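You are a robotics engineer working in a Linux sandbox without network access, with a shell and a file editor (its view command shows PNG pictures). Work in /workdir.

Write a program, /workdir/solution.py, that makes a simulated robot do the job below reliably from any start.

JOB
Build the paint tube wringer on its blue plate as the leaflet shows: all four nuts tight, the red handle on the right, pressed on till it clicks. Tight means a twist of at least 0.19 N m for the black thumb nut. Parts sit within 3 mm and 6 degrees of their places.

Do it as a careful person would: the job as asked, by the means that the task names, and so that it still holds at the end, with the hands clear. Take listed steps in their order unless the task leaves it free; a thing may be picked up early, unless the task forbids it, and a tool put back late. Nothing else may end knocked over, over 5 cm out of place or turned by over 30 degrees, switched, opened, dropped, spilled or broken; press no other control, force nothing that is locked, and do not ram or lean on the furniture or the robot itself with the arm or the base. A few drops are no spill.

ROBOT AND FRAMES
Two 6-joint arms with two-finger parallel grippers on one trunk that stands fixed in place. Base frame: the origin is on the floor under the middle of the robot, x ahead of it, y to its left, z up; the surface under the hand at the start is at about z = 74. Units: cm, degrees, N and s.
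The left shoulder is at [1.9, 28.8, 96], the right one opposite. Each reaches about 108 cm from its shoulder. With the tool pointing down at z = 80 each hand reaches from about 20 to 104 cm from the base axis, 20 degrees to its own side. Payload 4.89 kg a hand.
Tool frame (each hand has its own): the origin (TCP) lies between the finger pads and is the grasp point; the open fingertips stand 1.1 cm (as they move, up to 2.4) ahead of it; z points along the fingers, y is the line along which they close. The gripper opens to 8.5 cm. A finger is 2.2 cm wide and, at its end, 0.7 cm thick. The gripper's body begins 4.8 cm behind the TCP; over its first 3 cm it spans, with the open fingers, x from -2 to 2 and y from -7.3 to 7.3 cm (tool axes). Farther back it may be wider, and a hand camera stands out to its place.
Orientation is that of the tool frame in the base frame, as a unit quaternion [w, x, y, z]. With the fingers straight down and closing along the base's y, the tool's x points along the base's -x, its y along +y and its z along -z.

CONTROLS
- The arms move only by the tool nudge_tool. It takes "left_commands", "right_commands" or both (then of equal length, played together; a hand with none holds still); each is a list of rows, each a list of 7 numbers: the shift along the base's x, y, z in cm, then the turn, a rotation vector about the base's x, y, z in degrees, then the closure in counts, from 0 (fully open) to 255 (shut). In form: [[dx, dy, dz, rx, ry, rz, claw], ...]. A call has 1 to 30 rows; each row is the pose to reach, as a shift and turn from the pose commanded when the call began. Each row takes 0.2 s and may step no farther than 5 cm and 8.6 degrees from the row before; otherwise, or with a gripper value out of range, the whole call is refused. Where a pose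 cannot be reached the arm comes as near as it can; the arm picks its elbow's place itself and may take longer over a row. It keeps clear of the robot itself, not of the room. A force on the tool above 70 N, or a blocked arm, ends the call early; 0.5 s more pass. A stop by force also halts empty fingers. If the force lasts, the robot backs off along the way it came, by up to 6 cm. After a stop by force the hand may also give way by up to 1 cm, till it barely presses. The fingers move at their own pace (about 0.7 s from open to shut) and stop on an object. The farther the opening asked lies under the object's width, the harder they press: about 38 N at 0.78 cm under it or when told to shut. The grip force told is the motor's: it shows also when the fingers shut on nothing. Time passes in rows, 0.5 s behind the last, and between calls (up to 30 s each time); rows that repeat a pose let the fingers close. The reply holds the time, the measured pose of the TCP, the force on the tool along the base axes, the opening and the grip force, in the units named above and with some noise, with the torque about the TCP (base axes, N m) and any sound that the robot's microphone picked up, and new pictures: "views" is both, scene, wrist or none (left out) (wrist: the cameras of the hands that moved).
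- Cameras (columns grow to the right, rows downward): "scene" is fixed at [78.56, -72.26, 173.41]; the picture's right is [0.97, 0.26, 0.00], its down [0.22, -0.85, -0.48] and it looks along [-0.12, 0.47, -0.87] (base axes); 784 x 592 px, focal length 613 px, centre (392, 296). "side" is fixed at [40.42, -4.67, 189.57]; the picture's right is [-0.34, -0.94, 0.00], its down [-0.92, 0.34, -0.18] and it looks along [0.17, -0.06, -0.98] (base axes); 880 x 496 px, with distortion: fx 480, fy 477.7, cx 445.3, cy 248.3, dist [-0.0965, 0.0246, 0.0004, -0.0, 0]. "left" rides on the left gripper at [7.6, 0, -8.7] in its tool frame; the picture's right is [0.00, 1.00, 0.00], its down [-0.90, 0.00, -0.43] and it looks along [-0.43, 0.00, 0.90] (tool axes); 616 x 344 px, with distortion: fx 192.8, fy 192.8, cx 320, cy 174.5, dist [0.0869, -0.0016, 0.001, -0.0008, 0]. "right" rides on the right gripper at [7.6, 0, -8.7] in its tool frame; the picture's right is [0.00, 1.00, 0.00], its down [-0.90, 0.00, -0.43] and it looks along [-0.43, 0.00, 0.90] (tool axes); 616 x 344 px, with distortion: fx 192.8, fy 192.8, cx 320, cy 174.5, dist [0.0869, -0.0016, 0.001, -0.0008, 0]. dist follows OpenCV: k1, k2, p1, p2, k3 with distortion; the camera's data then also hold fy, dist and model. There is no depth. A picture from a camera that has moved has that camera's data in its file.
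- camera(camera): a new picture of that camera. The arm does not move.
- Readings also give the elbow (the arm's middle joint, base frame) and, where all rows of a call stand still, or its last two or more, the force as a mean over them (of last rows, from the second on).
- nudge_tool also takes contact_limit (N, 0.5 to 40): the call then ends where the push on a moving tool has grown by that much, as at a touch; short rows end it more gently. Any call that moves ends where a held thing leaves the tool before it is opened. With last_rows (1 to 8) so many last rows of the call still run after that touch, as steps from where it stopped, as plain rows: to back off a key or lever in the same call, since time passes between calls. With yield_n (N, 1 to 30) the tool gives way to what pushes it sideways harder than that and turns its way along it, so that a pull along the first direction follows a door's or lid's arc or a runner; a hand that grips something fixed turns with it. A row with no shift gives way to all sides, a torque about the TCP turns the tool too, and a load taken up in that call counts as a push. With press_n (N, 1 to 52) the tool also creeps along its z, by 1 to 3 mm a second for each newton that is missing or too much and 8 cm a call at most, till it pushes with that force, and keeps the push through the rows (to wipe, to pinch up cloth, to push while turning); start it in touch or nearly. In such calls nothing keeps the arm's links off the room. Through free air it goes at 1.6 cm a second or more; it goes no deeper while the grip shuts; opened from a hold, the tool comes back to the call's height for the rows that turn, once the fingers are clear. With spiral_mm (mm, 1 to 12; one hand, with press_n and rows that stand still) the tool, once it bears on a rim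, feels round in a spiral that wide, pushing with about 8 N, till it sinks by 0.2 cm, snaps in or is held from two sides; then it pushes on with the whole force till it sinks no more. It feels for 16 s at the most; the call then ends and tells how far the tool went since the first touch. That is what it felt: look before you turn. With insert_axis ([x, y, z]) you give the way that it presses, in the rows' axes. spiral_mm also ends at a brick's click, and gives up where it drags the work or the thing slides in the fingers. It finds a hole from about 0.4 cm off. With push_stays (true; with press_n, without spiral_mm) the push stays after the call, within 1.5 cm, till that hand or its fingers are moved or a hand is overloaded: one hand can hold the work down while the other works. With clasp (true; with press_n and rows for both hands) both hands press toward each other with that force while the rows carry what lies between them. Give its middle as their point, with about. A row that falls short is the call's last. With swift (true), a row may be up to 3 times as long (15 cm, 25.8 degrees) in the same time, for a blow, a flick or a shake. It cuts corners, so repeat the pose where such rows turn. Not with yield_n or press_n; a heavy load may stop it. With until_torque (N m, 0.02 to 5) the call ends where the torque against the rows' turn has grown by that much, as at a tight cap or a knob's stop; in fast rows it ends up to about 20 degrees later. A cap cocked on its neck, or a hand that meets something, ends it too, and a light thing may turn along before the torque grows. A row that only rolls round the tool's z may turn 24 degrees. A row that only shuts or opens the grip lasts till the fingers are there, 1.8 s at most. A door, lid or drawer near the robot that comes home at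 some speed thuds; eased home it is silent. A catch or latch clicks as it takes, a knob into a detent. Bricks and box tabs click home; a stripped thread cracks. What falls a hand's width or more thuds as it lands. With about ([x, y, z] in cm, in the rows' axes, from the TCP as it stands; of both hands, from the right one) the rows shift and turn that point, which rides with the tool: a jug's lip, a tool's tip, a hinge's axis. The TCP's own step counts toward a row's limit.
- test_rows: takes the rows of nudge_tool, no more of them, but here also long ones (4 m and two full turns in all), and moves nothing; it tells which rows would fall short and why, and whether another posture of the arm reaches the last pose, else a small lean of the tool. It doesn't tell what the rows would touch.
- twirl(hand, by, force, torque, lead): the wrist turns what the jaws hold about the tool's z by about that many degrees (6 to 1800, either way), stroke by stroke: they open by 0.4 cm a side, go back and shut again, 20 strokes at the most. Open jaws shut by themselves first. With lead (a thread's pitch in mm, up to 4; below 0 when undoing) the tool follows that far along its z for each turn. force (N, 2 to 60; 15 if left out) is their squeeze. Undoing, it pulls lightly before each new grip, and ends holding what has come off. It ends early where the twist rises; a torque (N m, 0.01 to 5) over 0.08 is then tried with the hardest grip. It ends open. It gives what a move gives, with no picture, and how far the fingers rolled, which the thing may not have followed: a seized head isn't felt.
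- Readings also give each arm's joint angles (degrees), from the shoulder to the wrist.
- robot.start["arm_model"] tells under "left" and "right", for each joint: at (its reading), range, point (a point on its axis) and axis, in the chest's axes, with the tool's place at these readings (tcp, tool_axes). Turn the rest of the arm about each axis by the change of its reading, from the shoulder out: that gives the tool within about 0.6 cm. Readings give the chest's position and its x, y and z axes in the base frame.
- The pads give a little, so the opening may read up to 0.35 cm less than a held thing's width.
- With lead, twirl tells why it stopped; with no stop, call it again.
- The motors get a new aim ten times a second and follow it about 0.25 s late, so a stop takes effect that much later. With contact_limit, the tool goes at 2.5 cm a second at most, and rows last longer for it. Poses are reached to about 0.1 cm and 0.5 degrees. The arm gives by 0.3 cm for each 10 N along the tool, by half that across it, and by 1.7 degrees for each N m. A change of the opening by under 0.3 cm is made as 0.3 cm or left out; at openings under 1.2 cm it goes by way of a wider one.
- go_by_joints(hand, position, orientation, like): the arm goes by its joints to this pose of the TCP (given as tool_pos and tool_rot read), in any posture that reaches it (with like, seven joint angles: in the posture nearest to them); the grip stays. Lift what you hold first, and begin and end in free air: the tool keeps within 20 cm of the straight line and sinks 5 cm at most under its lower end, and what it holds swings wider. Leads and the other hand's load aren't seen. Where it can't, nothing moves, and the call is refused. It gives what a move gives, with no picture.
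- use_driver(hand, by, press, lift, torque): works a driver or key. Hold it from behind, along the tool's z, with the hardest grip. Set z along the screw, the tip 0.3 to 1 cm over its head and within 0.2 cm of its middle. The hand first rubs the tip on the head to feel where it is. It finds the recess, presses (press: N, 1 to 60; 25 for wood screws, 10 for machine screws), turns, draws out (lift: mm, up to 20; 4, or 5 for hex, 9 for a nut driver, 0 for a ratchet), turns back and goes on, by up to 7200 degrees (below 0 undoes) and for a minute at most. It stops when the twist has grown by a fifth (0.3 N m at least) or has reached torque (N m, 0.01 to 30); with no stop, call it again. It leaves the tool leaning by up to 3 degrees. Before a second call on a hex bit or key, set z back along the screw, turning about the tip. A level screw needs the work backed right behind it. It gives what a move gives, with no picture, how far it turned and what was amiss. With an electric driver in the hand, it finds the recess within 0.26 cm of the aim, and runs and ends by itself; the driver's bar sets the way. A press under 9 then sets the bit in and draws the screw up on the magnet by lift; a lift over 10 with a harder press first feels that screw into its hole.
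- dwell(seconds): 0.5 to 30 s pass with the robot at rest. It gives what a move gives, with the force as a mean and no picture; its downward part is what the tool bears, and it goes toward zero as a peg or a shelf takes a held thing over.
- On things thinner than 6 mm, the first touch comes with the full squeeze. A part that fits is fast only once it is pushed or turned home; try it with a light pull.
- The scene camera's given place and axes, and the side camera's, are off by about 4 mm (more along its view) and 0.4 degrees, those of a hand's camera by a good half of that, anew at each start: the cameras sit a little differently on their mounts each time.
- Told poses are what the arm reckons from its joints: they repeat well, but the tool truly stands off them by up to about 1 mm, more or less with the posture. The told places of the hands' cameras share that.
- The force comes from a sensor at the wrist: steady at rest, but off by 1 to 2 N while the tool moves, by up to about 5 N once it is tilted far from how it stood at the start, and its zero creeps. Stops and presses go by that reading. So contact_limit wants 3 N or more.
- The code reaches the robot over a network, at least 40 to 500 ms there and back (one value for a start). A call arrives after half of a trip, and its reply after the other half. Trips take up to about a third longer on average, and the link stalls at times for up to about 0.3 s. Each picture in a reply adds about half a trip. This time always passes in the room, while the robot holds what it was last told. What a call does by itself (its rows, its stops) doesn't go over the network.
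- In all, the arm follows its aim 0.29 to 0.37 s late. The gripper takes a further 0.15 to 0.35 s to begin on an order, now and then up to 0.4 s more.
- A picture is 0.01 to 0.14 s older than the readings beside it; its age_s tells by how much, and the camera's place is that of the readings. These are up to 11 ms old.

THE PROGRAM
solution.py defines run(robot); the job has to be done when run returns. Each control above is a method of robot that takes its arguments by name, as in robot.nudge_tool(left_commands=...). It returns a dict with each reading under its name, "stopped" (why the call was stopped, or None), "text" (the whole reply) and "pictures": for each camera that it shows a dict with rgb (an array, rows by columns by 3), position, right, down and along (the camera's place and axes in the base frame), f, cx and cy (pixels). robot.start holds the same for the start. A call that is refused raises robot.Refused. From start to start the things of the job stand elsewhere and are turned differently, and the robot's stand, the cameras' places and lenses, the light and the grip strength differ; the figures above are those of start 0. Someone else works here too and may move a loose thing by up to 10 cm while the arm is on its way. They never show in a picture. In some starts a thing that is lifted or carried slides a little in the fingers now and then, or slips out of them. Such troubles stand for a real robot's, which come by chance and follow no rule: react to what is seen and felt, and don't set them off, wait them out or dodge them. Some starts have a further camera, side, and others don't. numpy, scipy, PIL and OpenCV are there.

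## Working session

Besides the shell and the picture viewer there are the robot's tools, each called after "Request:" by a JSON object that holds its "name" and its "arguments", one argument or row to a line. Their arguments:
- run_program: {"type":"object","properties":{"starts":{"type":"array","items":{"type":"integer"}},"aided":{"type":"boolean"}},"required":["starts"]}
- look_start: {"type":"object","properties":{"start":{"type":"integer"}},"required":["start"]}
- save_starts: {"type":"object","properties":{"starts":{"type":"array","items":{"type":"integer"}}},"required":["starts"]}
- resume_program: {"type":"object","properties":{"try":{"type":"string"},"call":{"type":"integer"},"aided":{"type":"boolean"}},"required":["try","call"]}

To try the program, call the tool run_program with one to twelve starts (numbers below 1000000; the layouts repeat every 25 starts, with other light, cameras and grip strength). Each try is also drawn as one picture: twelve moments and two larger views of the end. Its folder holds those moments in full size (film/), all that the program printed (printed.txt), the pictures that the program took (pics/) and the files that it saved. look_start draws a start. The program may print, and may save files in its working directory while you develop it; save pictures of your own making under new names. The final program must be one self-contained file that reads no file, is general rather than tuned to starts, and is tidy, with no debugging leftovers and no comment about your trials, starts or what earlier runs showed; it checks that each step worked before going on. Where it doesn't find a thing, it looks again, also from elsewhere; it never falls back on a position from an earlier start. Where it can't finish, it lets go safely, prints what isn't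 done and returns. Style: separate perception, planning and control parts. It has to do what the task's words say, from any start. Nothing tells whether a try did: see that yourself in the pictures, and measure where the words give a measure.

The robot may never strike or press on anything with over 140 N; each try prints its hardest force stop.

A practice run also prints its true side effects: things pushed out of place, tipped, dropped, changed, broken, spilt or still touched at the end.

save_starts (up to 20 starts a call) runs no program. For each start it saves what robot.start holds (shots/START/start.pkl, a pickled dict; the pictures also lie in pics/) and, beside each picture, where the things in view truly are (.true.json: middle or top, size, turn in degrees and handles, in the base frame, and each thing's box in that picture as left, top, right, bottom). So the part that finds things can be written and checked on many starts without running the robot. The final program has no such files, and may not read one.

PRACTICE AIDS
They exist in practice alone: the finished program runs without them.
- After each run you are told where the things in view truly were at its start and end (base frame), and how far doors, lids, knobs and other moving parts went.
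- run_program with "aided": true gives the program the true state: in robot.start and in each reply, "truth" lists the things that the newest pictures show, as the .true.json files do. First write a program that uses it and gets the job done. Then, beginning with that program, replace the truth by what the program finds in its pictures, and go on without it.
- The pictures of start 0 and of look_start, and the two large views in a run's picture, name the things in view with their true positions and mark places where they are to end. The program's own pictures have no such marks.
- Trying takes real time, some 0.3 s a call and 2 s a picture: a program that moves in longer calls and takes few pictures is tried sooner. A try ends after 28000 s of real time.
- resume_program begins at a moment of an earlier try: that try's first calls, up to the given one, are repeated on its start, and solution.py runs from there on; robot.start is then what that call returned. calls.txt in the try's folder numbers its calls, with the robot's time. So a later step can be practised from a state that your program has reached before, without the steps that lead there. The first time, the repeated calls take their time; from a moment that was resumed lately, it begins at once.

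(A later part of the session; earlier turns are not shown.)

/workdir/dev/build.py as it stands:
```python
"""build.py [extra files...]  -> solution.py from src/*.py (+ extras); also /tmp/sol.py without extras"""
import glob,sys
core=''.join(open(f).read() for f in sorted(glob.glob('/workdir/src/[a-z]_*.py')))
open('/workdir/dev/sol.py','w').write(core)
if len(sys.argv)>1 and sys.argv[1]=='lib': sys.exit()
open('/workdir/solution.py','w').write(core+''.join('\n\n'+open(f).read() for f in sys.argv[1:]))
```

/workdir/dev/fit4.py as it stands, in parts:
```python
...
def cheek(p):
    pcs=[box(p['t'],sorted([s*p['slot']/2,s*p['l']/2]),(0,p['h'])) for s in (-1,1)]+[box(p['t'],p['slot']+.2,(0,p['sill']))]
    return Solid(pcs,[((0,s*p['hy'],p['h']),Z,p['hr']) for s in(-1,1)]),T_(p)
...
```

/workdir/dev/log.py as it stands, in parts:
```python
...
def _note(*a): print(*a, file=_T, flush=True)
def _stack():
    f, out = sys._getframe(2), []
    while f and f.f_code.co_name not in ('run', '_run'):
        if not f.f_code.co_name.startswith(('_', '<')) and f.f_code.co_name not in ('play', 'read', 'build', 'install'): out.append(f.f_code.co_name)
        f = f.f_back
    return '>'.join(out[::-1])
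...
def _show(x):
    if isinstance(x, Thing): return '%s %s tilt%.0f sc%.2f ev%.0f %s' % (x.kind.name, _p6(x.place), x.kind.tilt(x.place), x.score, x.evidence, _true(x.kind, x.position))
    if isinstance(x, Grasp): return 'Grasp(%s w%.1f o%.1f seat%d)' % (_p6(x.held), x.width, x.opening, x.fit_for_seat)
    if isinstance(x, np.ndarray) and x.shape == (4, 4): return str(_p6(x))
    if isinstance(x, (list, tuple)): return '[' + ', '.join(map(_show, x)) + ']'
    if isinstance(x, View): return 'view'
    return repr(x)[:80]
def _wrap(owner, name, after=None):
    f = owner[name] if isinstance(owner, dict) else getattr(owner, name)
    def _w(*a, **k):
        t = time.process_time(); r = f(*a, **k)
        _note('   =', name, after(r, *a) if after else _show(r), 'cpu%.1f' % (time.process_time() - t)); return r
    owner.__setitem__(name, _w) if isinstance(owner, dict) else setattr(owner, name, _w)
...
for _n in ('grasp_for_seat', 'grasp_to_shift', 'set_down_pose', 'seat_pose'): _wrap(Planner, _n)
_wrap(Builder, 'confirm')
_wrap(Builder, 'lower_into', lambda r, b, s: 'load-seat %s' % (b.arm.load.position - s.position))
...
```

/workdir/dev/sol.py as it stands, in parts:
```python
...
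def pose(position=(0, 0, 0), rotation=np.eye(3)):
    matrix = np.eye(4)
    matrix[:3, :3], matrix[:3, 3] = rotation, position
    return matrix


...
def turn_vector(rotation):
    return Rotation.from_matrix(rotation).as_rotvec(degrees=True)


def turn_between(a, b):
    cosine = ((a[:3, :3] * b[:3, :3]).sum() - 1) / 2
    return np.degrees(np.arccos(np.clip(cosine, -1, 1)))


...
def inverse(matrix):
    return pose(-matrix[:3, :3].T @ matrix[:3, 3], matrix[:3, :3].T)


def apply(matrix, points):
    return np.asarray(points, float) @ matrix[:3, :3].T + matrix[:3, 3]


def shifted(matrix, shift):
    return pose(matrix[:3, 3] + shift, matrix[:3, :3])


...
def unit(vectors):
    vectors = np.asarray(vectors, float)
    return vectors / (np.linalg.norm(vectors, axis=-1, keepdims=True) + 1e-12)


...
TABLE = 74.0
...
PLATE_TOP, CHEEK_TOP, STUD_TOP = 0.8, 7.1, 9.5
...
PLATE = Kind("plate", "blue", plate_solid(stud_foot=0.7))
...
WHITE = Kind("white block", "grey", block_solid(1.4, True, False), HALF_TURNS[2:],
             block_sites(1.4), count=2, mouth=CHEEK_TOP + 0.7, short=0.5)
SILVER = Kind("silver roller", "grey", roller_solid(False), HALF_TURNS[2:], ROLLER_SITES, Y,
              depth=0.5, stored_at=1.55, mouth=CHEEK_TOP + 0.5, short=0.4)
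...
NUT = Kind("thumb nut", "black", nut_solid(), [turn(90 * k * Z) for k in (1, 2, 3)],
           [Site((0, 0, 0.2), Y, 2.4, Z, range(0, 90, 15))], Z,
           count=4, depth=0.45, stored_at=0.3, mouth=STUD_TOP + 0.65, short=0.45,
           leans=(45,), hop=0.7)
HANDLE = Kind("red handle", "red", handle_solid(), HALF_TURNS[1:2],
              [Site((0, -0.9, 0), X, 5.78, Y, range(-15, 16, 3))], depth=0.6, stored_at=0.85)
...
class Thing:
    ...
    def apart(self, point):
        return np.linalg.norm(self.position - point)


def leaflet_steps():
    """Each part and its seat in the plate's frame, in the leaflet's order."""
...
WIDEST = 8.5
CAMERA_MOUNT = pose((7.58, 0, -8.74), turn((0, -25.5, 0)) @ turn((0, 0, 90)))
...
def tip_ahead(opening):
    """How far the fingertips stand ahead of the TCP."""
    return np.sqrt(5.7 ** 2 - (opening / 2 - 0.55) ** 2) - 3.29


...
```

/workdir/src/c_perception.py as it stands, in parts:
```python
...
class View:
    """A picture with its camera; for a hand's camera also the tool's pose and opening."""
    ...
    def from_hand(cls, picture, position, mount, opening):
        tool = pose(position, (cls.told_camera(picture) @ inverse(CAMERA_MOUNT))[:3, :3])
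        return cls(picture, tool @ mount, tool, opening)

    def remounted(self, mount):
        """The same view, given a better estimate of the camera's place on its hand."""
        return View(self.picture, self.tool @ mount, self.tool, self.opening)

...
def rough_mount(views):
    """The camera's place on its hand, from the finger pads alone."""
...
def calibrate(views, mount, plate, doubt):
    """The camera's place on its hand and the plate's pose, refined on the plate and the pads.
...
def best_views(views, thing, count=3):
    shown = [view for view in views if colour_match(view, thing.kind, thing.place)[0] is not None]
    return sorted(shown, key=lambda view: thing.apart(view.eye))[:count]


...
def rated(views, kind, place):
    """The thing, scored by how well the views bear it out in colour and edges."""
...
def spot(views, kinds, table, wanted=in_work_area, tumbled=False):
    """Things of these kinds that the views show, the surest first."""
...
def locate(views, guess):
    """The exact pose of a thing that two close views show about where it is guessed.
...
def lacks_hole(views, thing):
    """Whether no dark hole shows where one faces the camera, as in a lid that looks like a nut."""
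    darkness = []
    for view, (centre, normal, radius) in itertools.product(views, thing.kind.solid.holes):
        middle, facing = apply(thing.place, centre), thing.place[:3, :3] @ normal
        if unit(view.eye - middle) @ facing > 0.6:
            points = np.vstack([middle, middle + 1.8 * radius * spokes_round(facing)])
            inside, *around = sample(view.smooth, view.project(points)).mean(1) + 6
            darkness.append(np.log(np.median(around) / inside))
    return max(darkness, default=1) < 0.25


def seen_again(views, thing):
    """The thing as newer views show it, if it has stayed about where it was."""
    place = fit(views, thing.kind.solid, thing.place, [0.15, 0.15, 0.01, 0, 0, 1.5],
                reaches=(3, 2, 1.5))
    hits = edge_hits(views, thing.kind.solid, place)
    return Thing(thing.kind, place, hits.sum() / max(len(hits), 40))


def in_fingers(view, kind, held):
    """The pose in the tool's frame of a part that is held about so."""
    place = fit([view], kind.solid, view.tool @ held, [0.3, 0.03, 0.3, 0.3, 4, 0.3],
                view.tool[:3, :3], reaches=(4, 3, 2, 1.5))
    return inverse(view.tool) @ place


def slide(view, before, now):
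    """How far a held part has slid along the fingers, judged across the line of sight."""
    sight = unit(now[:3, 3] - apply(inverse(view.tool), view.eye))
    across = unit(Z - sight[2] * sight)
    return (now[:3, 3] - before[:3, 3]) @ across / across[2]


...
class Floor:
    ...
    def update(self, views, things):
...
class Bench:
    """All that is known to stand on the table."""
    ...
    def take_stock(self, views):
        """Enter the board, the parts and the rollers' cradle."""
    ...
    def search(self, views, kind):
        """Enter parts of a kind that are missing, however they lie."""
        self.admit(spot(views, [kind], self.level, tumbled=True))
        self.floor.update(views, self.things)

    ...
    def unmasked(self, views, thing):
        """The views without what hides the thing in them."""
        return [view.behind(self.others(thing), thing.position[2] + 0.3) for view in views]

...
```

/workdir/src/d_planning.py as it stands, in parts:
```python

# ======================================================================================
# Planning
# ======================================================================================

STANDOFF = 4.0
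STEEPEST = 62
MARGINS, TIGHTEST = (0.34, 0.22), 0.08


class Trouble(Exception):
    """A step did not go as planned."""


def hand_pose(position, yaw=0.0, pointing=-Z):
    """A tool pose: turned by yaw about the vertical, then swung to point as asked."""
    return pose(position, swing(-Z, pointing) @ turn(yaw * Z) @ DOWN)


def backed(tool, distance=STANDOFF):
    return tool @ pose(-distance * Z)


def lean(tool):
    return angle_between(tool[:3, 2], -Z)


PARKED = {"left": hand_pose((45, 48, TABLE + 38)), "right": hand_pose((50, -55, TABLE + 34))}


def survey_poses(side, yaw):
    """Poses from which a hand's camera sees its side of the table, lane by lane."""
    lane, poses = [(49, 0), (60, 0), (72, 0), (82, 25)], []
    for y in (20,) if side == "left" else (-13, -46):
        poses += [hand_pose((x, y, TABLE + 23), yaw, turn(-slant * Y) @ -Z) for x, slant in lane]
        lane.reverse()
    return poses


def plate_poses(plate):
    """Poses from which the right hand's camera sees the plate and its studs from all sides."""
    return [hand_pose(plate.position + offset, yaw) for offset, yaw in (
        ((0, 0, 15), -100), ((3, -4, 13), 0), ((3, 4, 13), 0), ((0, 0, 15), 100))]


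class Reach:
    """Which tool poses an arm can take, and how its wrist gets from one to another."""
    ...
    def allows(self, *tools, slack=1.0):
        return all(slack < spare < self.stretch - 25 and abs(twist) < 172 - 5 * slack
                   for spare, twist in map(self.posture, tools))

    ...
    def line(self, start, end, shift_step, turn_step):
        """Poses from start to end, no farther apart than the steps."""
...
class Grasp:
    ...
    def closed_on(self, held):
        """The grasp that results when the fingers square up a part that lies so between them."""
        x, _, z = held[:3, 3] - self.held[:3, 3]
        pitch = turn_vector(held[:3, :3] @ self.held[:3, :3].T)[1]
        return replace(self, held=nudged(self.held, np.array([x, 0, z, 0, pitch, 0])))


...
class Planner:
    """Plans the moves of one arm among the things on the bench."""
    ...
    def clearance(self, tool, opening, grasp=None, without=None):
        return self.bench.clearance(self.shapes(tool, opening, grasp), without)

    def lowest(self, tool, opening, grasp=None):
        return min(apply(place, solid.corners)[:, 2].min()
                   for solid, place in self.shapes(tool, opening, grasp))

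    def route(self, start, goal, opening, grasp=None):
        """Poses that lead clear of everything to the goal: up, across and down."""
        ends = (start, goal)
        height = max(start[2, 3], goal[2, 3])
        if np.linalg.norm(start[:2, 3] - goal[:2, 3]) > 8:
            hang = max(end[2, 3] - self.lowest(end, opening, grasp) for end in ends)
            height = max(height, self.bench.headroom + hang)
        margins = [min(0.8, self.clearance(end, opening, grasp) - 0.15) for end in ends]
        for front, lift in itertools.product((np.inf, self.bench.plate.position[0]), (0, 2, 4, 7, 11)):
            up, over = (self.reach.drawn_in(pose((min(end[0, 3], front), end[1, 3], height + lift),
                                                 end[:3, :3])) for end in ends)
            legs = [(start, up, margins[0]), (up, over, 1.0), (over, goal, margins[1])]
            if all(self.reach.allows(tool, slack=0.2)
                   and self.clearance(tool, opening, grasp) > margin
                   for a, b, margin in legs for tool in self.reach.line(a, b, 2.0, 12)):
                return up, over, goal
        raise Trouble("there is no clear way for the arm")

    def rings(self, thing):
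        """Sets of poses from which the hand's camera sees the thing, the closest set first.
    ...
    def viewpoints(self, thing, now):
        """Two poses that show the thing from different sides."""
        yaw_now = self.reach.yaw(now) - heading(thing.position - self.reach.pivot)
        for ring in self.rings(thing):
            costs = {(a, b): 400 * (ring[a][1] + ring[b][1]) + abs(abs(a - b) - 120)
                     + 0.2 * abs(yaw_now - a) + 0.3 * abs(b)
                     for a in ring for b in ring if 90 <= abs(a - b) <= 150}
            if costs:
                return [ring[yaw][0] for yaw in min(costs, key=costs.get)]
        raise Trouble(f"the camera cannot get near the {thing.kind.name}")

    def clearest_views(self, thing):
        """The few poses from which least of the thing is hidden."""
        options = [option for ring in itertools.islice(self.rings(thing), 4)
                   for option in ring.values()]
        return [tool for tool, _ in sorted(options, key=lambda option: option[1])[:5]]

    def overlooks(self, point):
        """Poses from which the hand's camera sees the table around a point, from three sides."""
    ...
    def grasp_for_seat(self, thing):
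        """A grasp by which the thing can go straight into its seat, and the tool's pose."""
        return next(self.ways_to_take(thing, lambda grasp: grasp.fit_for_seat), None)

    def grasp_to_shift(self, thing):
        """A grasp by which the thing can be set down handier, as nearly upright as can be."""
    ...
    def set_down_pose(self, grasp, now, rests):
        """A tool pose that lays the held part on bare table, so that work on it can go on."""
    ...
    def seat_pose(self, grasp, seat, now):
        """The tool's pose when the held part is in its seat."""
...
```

```bash
cd /workdir && python - <<'E'
def sub(f, old, new):
    s=open(f).read(); assert s.count(old)==1, old
    open(f,'w').write(s.replace(old,new))
C='src/c_perception.py'; P='src/d_planning.py'; E='src/e_control.py'
sub(C,"default=1) < 0.25","default=1) < 0.4")
sub(P,'''        options = [option for ring in itertools.islice(self.rings(thing), 4)
                   for option in ring.values()]
        return [tool for tool, _ in sorted(options, key=lambda option: option[1])[:5]]
''','''        ring = next((ring for ring in self.rings(thing) if len(ring) > 5), {})
        return [tool for tool, _ in sorted(ring.values(), key=lambda option: option[1])[:5]]
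''')
open(E,'w').write('''

# ======================================================================================
# Control
# ======================================================================================

LIGHT_TOUCH, BUMP = 5, 12
NUT_TORQUE, NUT_PITCH, NUT_RUN = 0.3, 1.0, 2200  # N m, mm, degrees from stud's end to bar
HANDLE_BORE, HANDLE_PUSH = 1.6, 58


def claw_for(opening):
    return int(round(255 * np.clip(1 - opening / WIDEST, 0, 1)))


class Arm:
    """One arm with its gripper and camera. Every move starts from the measured pose."""

    ROWS, ROW_SHIFT, ROW_TURN = 30, 4.5, 8.0

    def __init__(self, robot, side):
        self.robot, self.side = robot, side
        self.reach = Reach(robot.start, side)
        self.mount = CAMERA_MOUNT
        self.claw = 0
        self.grasp = None
        self.taken_at = None  # the tool's pose when it took the part that it holds
        self.as_taken = None  # where the camera saw that part in the fingers then
        self.heard = []
        self.read(robot.start)

    def read(self, reply):
        w, *xyz = reply[f"{self.side}_tool_rot"]
        self.tool = pose(reply[f"{self.side}_tool_pos"], Rotation.from_quat([*xyz, w]).as_matrix())
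        self.opening = reply[f"{self.side}_opening"]
        self.force = np.array(reply[f"{self.side}_ft_force"])
        self.heard += [line for line in reply["text"].splitlines() if line.startswith("heard")]
        return reply

    def call(self, control, **arguments):
        try:
            return self.read(control(**arguments))
        except self.robot.Refused as refusal:
            raise Trouble(f"the robot refused a call ({refusal})") from refusal

    @property
    def position(self):
        return self.tool[:3, 3]

    @property
    def tip_height(self):
        return apply(self.tool, tip_ahead(self.opening) * Z)[2]

    @property
    def holding(self):
        return self.grasp is not None and abs(self.opening - self.grasp.width) < 0.4

    @property
    def load(self):
        return Thing(self.grasp.kind, self.tool @ self.grasp.held)

    def look(self):
        picture = self.play([self.tool], views="wrist")["pictures"][self.side]
        return View.from_hand(picture, self.position, self.mount, self.opening)

    def play(self, poses, **options):
        """One call whose rows are these poses."""
        rows = [[*map(float, target[:3, 3] - self.position),
                 *map(float, turn_vector(target[:3, :3] @ self.tool[:3, :3].T)), self.claw]
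                for target in poses]
        reply = self.call(self.robot.nudge_tool, **{f"{self.side}_commands": rows}, **options)
        if self.grasp is not None and not self.holding:
            raise Trouble("it has slipped out of the fingers")
        return reply

    def move(self, *targets, pace=1.0, **options):
        """Go through the poses on straight lines, in free air."""
        rows = []
        for start, end in zip((self.tool, *targets), targets):
            rows += self.reach.line(start, end, self.ROW_SHIFT * pace, self.ROW_TURN)
        rows.append(rows[-1])
        while rows:
            count = 1
            while count < min(len(rows), self.ROWS) and turn_between(self.tool, rows[count]) < 165:
                count += 1
            reply = self.play(rows[:count], **options)
            if reply["stopped"] or np.linalg.norm(self.position - rows[count - 1][:3, 3]) > 1.5:
                raise Trouble(f"the {self.side} arm fell short ({reply['stopped']})")
            rows = rows[count:]

    def creep(self, target):
        """Go slowly to a pose near other things, ready to stop at a bump."""
        self.move(target, pace=0.3, contact_limit=BUMP)

    def settle(self, target):
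        """Go to the pose, and take up what is left of the arm's error."""
        for _ in range(3):
            self.creep(target)
            error = np.linalg.norm(self.position - target[:3, 3])
            if error < 0.06 and turn_between(self.tool, target) < 0.3:
                return

    def lift(self, height):
        self.move(shifted(self.tool, height * Z), pace=0.2)

    def feel(self, shift, limit=LIGHT_TOUCH, step=0.4):
        """Go straight until the push has grown by the limit; tells whether it did."""
        count = int(np.clip(np.ceil(np.linalg.norm(shift) / step), 1, self.ROWS))
        rows = [shifted(self.tool, shift * k / count) for k in range(1, count + 1)]
        return bool(self.play(rows, contact_limit=limit)["stopped"])

    def feel_round(self, direction, push):
        """Search for the opening that the held part has just missed."""
        self.play([self.tool] * 3, press_n=push, spiral_mm=4, insert_axis=[*map(float, direction)])

    def grip(self, opening):
        if self.claw != claw_for(opening):
            self.claw = claw_for(opening)
            self.play([self.tool])

    def let_go(self, gap=0.8):
        """Open by the gap; gives the part as it was left."""
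        thing, self.grasp = self.load, None
        self.grip(self.opening + gap)
        return thing

    def twirl(self, by, torque):
        """Screw the nut between the fingers; gives the angle, and whether the torque was met."""
        self.grasp = None
        reply = self.call(self.robot.twirl, hand=self.side, by=by, torque=torque,
                          lead=float(np.copysign(NUT_PITCH, by)))
        self.claw = claw_for(self.opening)
        return abs(reply.get("fingers rolled", 0)), "torque asked for" in (reply["stopped"] or "")


class Hands:
    """Takes the arms about the bench, one at a time, and picks parts up and sets them down."""

    def __init__(self, robot):
        self.right, self.left = Arm(robot, "right"), Arm(robot, "left")
        self.bench = None
        self.working = self.left

    def planner(self, arm):
        return Planner(self.bench, arm.reach)

    def go(self, arm, goal):
        """Travel clear of all that is known, once the other arm has made room."""
        if self.working is not arm:
            self.park()
            self.working = arm
        if self.bench is None:
            return arm.move(goal)
        planner = self.planner(arm)
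        up, over = planner.route(arm.tool, goal, arm.opening, arm.grasp)
        pace = 0.6 if arm.grasp else 1.0
        if planner.lowest(goal, arm.opening, arm.grasp) > self.bench.level + STUD_TOP + 2:
            return arm.move(up, over, goal, pace=pace)
        arm.move(up, over, pace=pace)
        if np.linalg.norm(over - goal) > 0.1:
            arm.creep(goal)

    def park(self):
        self.go(self.working, PARKED[self.working.side])

    def look_from(self, arm, tools):
        views = []
        for tool in tools:
            self.go(arm, tool)
            arm.grip(WIDEST)
            views.append(arm.look())
        return views

    def withdraw(self, arm):
        """Draw the hand back along its fingers until they are free to open and shut."""
        planner = self.planner(arm)
        ways = [backed(arm.tool, back) for back in np.arange(1.5, 12, 0.5)]
        arm.move(next((tool for tool in ways if planner.clearance(tool, WIDEST) > 1
                       and planner.clearance(tool, 0) > 0.5), ways[-1]), pace=0.3)

    def pick_up(self, arm, thing, grasp, tool):
        """Take the part and lift it. A way that fails is not tried again for it."""
        self.bench.blocked.append(tool)
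        arm.grip(grasp.opening)
        self.go(arm, backed(tool))
        seen = seen_again(self.bench.unmasked([arm.look()], thing), thing)
        if seen.score < 0.25:
            raise Trouble("it is no longer where it was")
        place = seen.place @ inverse(thing.place) @ tool @ grasp.held
        thing.place, tool = seen.place, grasp.tool(place)
        arm.settle(backed(tool, 0.8 * STANDOFF))
        arm.feel(tool[:3, 3] - arm.position)
        if np.linalg.norm(tool[:3, 3] - arm.position) > 0.3:
            raise Trouble("the fingers met something on their way to it")
        grasp = grasp.closed_on(inverse(arm.tool) @ place)
        arm.grip(0)
        if abs(arm.opening - grasp.width) > 0.35:
            arm.grip(grasp.opening)
            raise Trouble("the fingers did not close on it as they should")
        self.bench.blocked.clear()
        self.bench.loose.remove(thing)
        arm.grasp, arm.taken_at = grasp, arm.tool
        arm.as_taken = in_fingers(arm.look(), grasp.kind, grasp.held)
        arm.lift(2)

    @staticmethod
    def allow_for_slide(arm):
        """Look at the held part, and correct the grasp if the part has slid down in it."""
        view = arm.look()
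        slid = slide(view, arm.as_taken, in_fingers(view, arm.grasp.kind, arm.as_taken))
        if slid > 0.12:
            arm.grasp = replace(arm.grasp, held=shifted(arm.grasp.held, min(slid, 0.6) * Z))

    def set_down(self, arm):
        """Lay the held part on a bare spot of the table or, failing that, where it came from."""
        planner, grasp = self.planner(arm), arm.grasp
        for _ in range(4):
            tool = planner.set_down_pose(grasp, arm.tool, grasp.kind.lays)
            if tool is None:
                break
            self.go(arm, shifted(tool, 3 * Z))
            self.bench.floor.update([arm.look()], self.bench.things + [arm.load])
            if planner.clearance(shifted(tool, 0.5 * Z), grasp.opening, grasp) > 0.4:
                return self.lower_and_leave(arm)
        self.go(arm, shifted(arm.taken_at, 3 * Z))
        self.lower_and_leave(arm)

    def lower_and_leave(self, arm):
        arm.feel(-3.6 * Z, 4, step=0.25)
        self.bench.loose.append(arm.let_go())
        self.withdraw(arm)


class Scout:
    """Finds the plate and the parts with the hands' cameras."""

    SURE, LESS_SURE, IN_PLACE = 0.58, 0.45, 0.36

    def __init__(self, hands):
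        self.hands = hands
        self.last_seen = {}

    def survey(self, yaw):
        hands = self.hands
        return {arm: hands.look_from(arm, filter(arm.reach.allows, survey_poses(arm.side, yaw)))
                for arm in (hands.left, hands.right)}

    def set_up(self):
        """Find the plate, calibrate the cameras on it and take stock of the parts."""
        hands = self.hands
        right, left = hands.right, hands.left
        for yaw in (0, 60, -60):
            views = self.survey(yaw)
            for arm in views:
                arm.mount = rough_mount(views[arm])
            plates = spot([view.remounted(right.mount) for view in views[right]], [PLATE], TABLE)
            if plates and plates[0].score > 0.4:
                break
        else:
            raise Trouble("the plate is nowhere to be seen")
        plate = plates[0]
        close = best_views(views[right], plate) + hands.look_from(right, plate_poses(plate))
        right.mount, plate.place = calibrate(close, right.mount, plate.place, (1, 1, 0.1, 3))
        plate.place[2, 3] = self.touch_plate(plate) - PLATE_TOP
        right.mount, plate.place = calibrate(close, right.mount, plate.place, (1, 1, 0.005, 3))
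        left.mount, _ = calibrate(views[left], left.mount, plate.place, (0.03, 0.03, 0.03, 0.05))
        hands.bench = Bench(plate)
        hands.bench.take_stock([view.remounted(arm.mount) for arm in views for view in views[arm]])

    def touch_plate(self, plate):
        """The height of the plate's top, felt behind the studs."""
        arm = self.hands.right
        above = hand_pose(apply(plate.place, (4.2, 0, 15)), 90)
        arm.move(above)
        arm.grip(0)
        arm.creep(shifted(above, (PLATE_TOP + tip_ahead(0) + 1 - 15) * Z))
        touched = arm.feel(-2 * Z, 4, step=0.1)
        height = arm.tip_height
        arm.move(above)
        if not touched:
            raise Trouble("the plate is not where it was seen")
        return height

    def arms_for(self, point):
        """Both arms, the one that is better placed to work at the point first."""
        right, left = self.hands.right, self.hands.left
        near = right.reach.allows(hand_pose(point + 2 * Z), hand_pose(point + 10 * Z))
        if near or (np.linalg.norm(point - right.reach.pivot)
                    < np.linalg.norm(point - left.reach.pivot)):
            return right, left
        return left, right

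    def find(self, kind):
        """A loose part of the kind, just measured. The table is searched anew while none is."""
        bench = self.hands.bench
        for yaw in (None, 0, 100, -100):
            last_chance = yaw == -100
            if last_chance:
                bench.mistaken.clear()
            if yaw is not None:
                bench.search(sum(self.survey(yaw).values(), []), kind)
            for _ in range(2 * kind.count + 2):
                if kind in self.last_seen:
                    self.look_around(self.last_seen.pop(kind), kind)
                things = [thing for thing in bench.loose if thing.kind is kind]
                if not things:
                    break
                thing = min(things, key=lambda thing: thing.apart(bench.plate.position))
                lenient = last_chance and thing.apart(bench.plate.position) < 35
                if self.inspect(thing, self.LESS_SURE if lenient else self.SURE):
                    return thing
        raise Lost(f"no {kind.name} is to be seen")

    def look_around(self, point, kind):
        """Look for a missing part from several sides of where it was last."""
        bench, arm = self.hands.bench, self.arms_for(point)[0]
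        if tools := self.hands.planner(arm).overlooks(point):
            bench.search(self.hands.look_from(arm, tools), kind)

    def inspect(self, thing, sure):
        """Measure the thing's pose from close by; tells whether it is there."""
        bench, arm = self.hands.bench, self.arms_for(thing.position)[0]
        views = self.hands.look_from(arm, self.hands.planner(arm).viewpoints(thing, arm.tool))
        found = locate(bench.unmasked(views, thing), thing) if views else replace(thing, score=0)
        if found.score < sure or (thing.kind is NUT and lacks_hole(views, found)):
            bench.loose.remove(thing)
            bench.mistaken.append(thing)
            self.last_seen[thing.kind] = thing.position
            return False
        thing.place, thing.score = found.place, found.score
        bench.floor.update(views, bench.things)
        return True

    def sees_in_place(self, seat):
        """Whether the part shows in its seat, from where the hand is or from elsewhere."""
        arm, bench = self.hands.right, self.hands.bench

        def shown():
            arm.grip(WIDEST)
            views = bench.unmasked([arm.look()], seat)
            return rated(views, seat.kind, seat.place).score > self.IN_PLACE

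        if shown():
            return True
        for tool in self.hands.planner(arm).clearest_views(seat):
            self.hands.go(arm, tool)
            if shown():
                return True
        return False


class Builder:
    """Works through the leaflet. The right hand builds; either hand fetches."""

    ATTEMPTS = 12

    def __init__(self, robot):
        self.hands = Hands(robot)
        self.scout = Scout(self.hands)
        self.arm = self.hands.right
        self.to_do = leaflet_steps()

    @property
    def bench(self):
        return self.hands.bench

    def build(self):
        self.scout.set_up()
        while self.to_do:
            kind, seat = self.to_do[0]
            self.install(Thing(kind, self.bench.plate.place @ pose(seat)))
            self.to_do.pop(0)

    def install(self, seat):
        """Fetch a part, fit it and check it; after any trouble, carry on from what is left."""
        for attempt in range(self.ATTEMPTS):
            try:
                if attempt:
                    self.recover()
                if seat not in self.bench.fixed and self.fetch(seat.kind):
                    self.fit(seat)
                if seat in self.bench.fixed:
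                    return self.check(seat)
            except Lost:
                raise
            except Trouble as trouble:
                print(f"{seat.kind.name}: {trouble}")
        raise Trouble(f"the {seat.kind.name} could not be fitted")

    def fetch(self, kind):
        """Take a part so that it can go into its seat, or else set it down handier."""
        hands = self.hands
        thing = self.scout.find(kind)
        if plan := hands.planner(self.arm).grasp_for_seat(thing):
            hands.pick_up(self.arm, thing, *plan)
            return True
        for arm in self.scout.arms_for(thing.position):
            if plan := hands.planner(arm).grasp_to_shift(thing):
                hands.pick_up(arm, thing, *plan)
                hands.set_down(arm)
                return False
        self.bench.blocked.clear()
        raise Trouble("it lies where the fingers cannot take it")

    def recover(self):
        """Come back to an empty hand in free air."""
        arm = self.hands.working
        if arm.holding:
            arm.lift(2)
            return self.hands.set_down(arm)
        if arm.grasp is not None:
            self.scout.last_seen[arm.grasp.kind] = arm.load.position
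            arm.grasp = None
        self.hands.withdraw(arm)

    def fit(self, seat):
        kind = seat.kind
        if kind is HANDLE:
            self.press_on(seat)
        else:
            self.lower_into(seat)
        if kind is NUT:
            self.tighten(seat)
        else:
            self.arm.let_go(0.35 if kind is SILVER else 0.8)
        self.bench.fixed.append(seat)
        self.hands.withdraw(self.arm)

    def check(self, seat):
        """Make sure of a part that merely lies in its seat; nuts and handle were felt to hold."""
        if seat.kind in (NUT, HANDLE):
            return
        if (seat.kind is WHITE and not self.press_flush(seat)) or not self.scout.sees_in_place(seat):
            self.bench.fixed.remove(seat)
            self.bench.loose.append(replace(seat))
            raise Trouble("it has not stayed in its seat")

    def line_up(self, seat, offset):
        """Bring the held part to an offset from its seat; gives the tool's pose at the seat."""
        arm, planner = self.arm, self.hands.planner(self.arm)
        target = planner.seat_pose(arm.grasp, seat.place, arm.tool)
        self.hands.go(arm, shifted(target, offset + unit(offset)))
        self.hands.allow_for_slide(arm)
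        target = planner.seat_pose(arm.grasp, seat.place, arm.tool)
        arm.settle(shifted(target, offset))
        return target

    def lower_into(self, seat):
        arm, kind = self.arm, seat.kind
        depth = self.bench.level + kind.mouth + 0.35 - seat.position[2]
        level = self.line_up(seat, depth * Z)[2, 3]
        beyond = 0 if kind is WHITE else 0.5
        arm.feel((kind.short - beyond - depth) * Z)
        if arm.position[2] - level > kind.short + 0.35:
            arm.feel_round(-Z, 8)
        if arm.position[2] - level > kind.short + 0.35:
            arm.lift(level + depth - arm.position[2])
            raise Trouble("it did not go down into its seat")

    def press_flush(self, seat):
        """Push a top block down with shut fingers; tells whether it is flush with its cheek."""
        arm, flush = self.arm, self.bench.level + CHEEK_TOP
        above = hand_pose((*seat.position[:2], flush + tip_ahead(0) + 1.5),
                          180 * round(arm.reach.yaw(arm.tool) / 180))
        self.hands.go(arm, above)
        arm.grip(0)
        for push in (10, 25):
            arm.settle(above)
            arm.feel(-2.6 * Z, push, step=0.2)
            proud = arm.tip_height - flush
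            self.hands.withdraw(arm)
            if proud < 0.25:
                return True
        return False

    def tighten(self, seat):
        """Run the nut down its stud until it is tight; take it off if it binds or spins."""
        arm, grasp, rolled = self.arm, self.arm.grasp, 0
        for by in (360, 1800, 1800, 1800, 1800):
            angle, tight = arm.twirl(by, NUT_TORQUE)
            rolled += angle
            if tight and rolled > 0.75 * NUT_RUN:
                return
            self.reach_round_nut(seat, NUT_RUN - rolled)
            if tight:
                break
        for _ in range(5):
            arm.twirl(-1800, 2 * NUT_TORQUE)
            if arm.opening < grasp.width + 0.4:
                break
        arm.grasp, arm.claw = grasp, 255
        raise Trouble("it did not run down its stud")

    def reach_round_nut(self, seat, still_to_turn):
        """Set the open fingers over the whole height of the nut's head."""
        arm, width = self.arm, NUT.sites[0].width
        if arm.opening < width + 0.6:
            self.hands.withdraw(arm)
            arm.grip(width + 1.2)
        height = max(still_to_turn, 0) / 360 * NUT_PITCH / 10 + tip_ahead(width) - 0.2
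        arm.settle(hand_pose(seat.position + height * Z, arm.reach.yaw(arm.tool)))

    def press_on(self, seat):
        """Slide the handle onto the gold roller's shaft and push until it clicks."""
        arm, along = self.arm, seat.place[:3, 1]
        home = self.line_up(seat, -(HANDLE_BORE + 0.5) * along)[:3, 3]
        rest = arm.force

        def clicked():
            return any("snap" in sound or "click" in sound for sound in arm.heard)

        def push():
            return (rest - arm.force) @ along

        def to_go():
            return (home - arm.position) @ along

        arm.heard.clear()
        arm.feel((HANDLE_BORE + 0.8) * along, 18, step=0.12)
        if to_go() > 0.5:
            arm.feel_round(along, 15)
        while -1 < to_go() < 0.5 and push() < HANDLE_PUSH and not clicked():
            if arm.play([shifted(arm.tool, 0.25 * along)] * 2)["stopped"]:
                break
        if not clicked():
            arm.move(shifted(arm.tool, (to_go() - HANDLE_BORE - 2.5) * along), pace=0.2)
            raise Trouble("it did not click onto the shaft")
        for _ in range(2):
            arm.play([shifted(arm.tool, -0.035 * push() * along)] * 2)

    def finish(self):
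        """Leave both hands empty and clear of the work."""
        for _ in range(3):
            try:
                if self.to_do and self.bench is not None:
                    self.recover()
                return self.hands.park()
            except Trouble as trouble:
                print(f"Clearing the hands: {trouble}")


def run(robot):
    builder = Builder(robot)
    try:
        builder.build()
        print("The wringer is built.")
    except Trouble as trouble:
        print(f"Stopped: {trouble}. Not done:", ", ".join(kind.name for kind, _ in builder.to_do))
    finally:
        builder.finish()
''')
sub(P,'''def hand_pose(''','''class Lost(Trouble):
    """A part was not found although the whole table was searched."""


def hand_pose(''')
sub(P,'''        """Poses that lead clear of everything to the goal: up, across and down."""''','''        """Two poses by which the way to the goal leads clear of everything: up and across."""''')
sub(P,"                return up, over, goal\n","                return up, over\n")
sub(P,'''        raise Trouble(f"the camera cannot get near the {thing.kind.name}")
''','''        return []
''')
sub(P,'''        """Two poses that show the thing from different sides."""''','''        """Two poses that show the thing from different sides; none if it is out of reach."""''')
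L='dev/log.py'
sub(L,"_wrap(Builder, 'confirm')","_wrap(Scout, 'sees_in_place'); _wrap(globals(), 'slide'); _wrap(Builder, 'press_flush'); _wrap(globals(), 'lacks_hole')\n_rated = rated\ndef rated(*a):\n    r = _rated(*a)\n    if sys._getframe(1).f_code.co_name == 'shown': _note('   = shown', _show(r))\n    return r")
sub(L,"('play', 'read', 'build', 'install')","('play', 'read', 'build', 'install', 'call')")
E
python dev/build.py dev/log.py && python -c "import solution" && rm -f trace.txt; python -m pyflakes dev/sol.py 2>&1 | head
```

```text
python3.13: No module named pyflakes
```

```bash
cd /workdir; ls; wc -l src/*.py dev/*.py
```

```text
dev
pics
runs
shots
solution.py
src
start0
v
   197 src/a_geometry.py
   256 src/b_parts.py
   665 src/c_perception.py
   355 src/d_planning.py
   550 src/e_control.py
     6 dev/build.py
    38 dev/cam.py
    34 dev/ctl.py
    89 dev/exp1.py
    21 dev/exp2.py
    20 dev/fit2.py
    18 dev/fit3.py
    47 dev/fit4.py
    29 dev/fit5.py
    20 dev/fitplate.py
    73 dev/log.py
    14 dev/mont.py
    35 dev/replay.py
  2023 dev/sol.py
    25 dev/t_close.py
    26 dev/t_floor.py
    13 dev/t_lean.py
    48 dev/t_plan.py
    27 dev/t_survey.py
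    26 dev/t_tumble.py
    46 dev/tools.py
    87 dev/vis0.py
  4788 total
```

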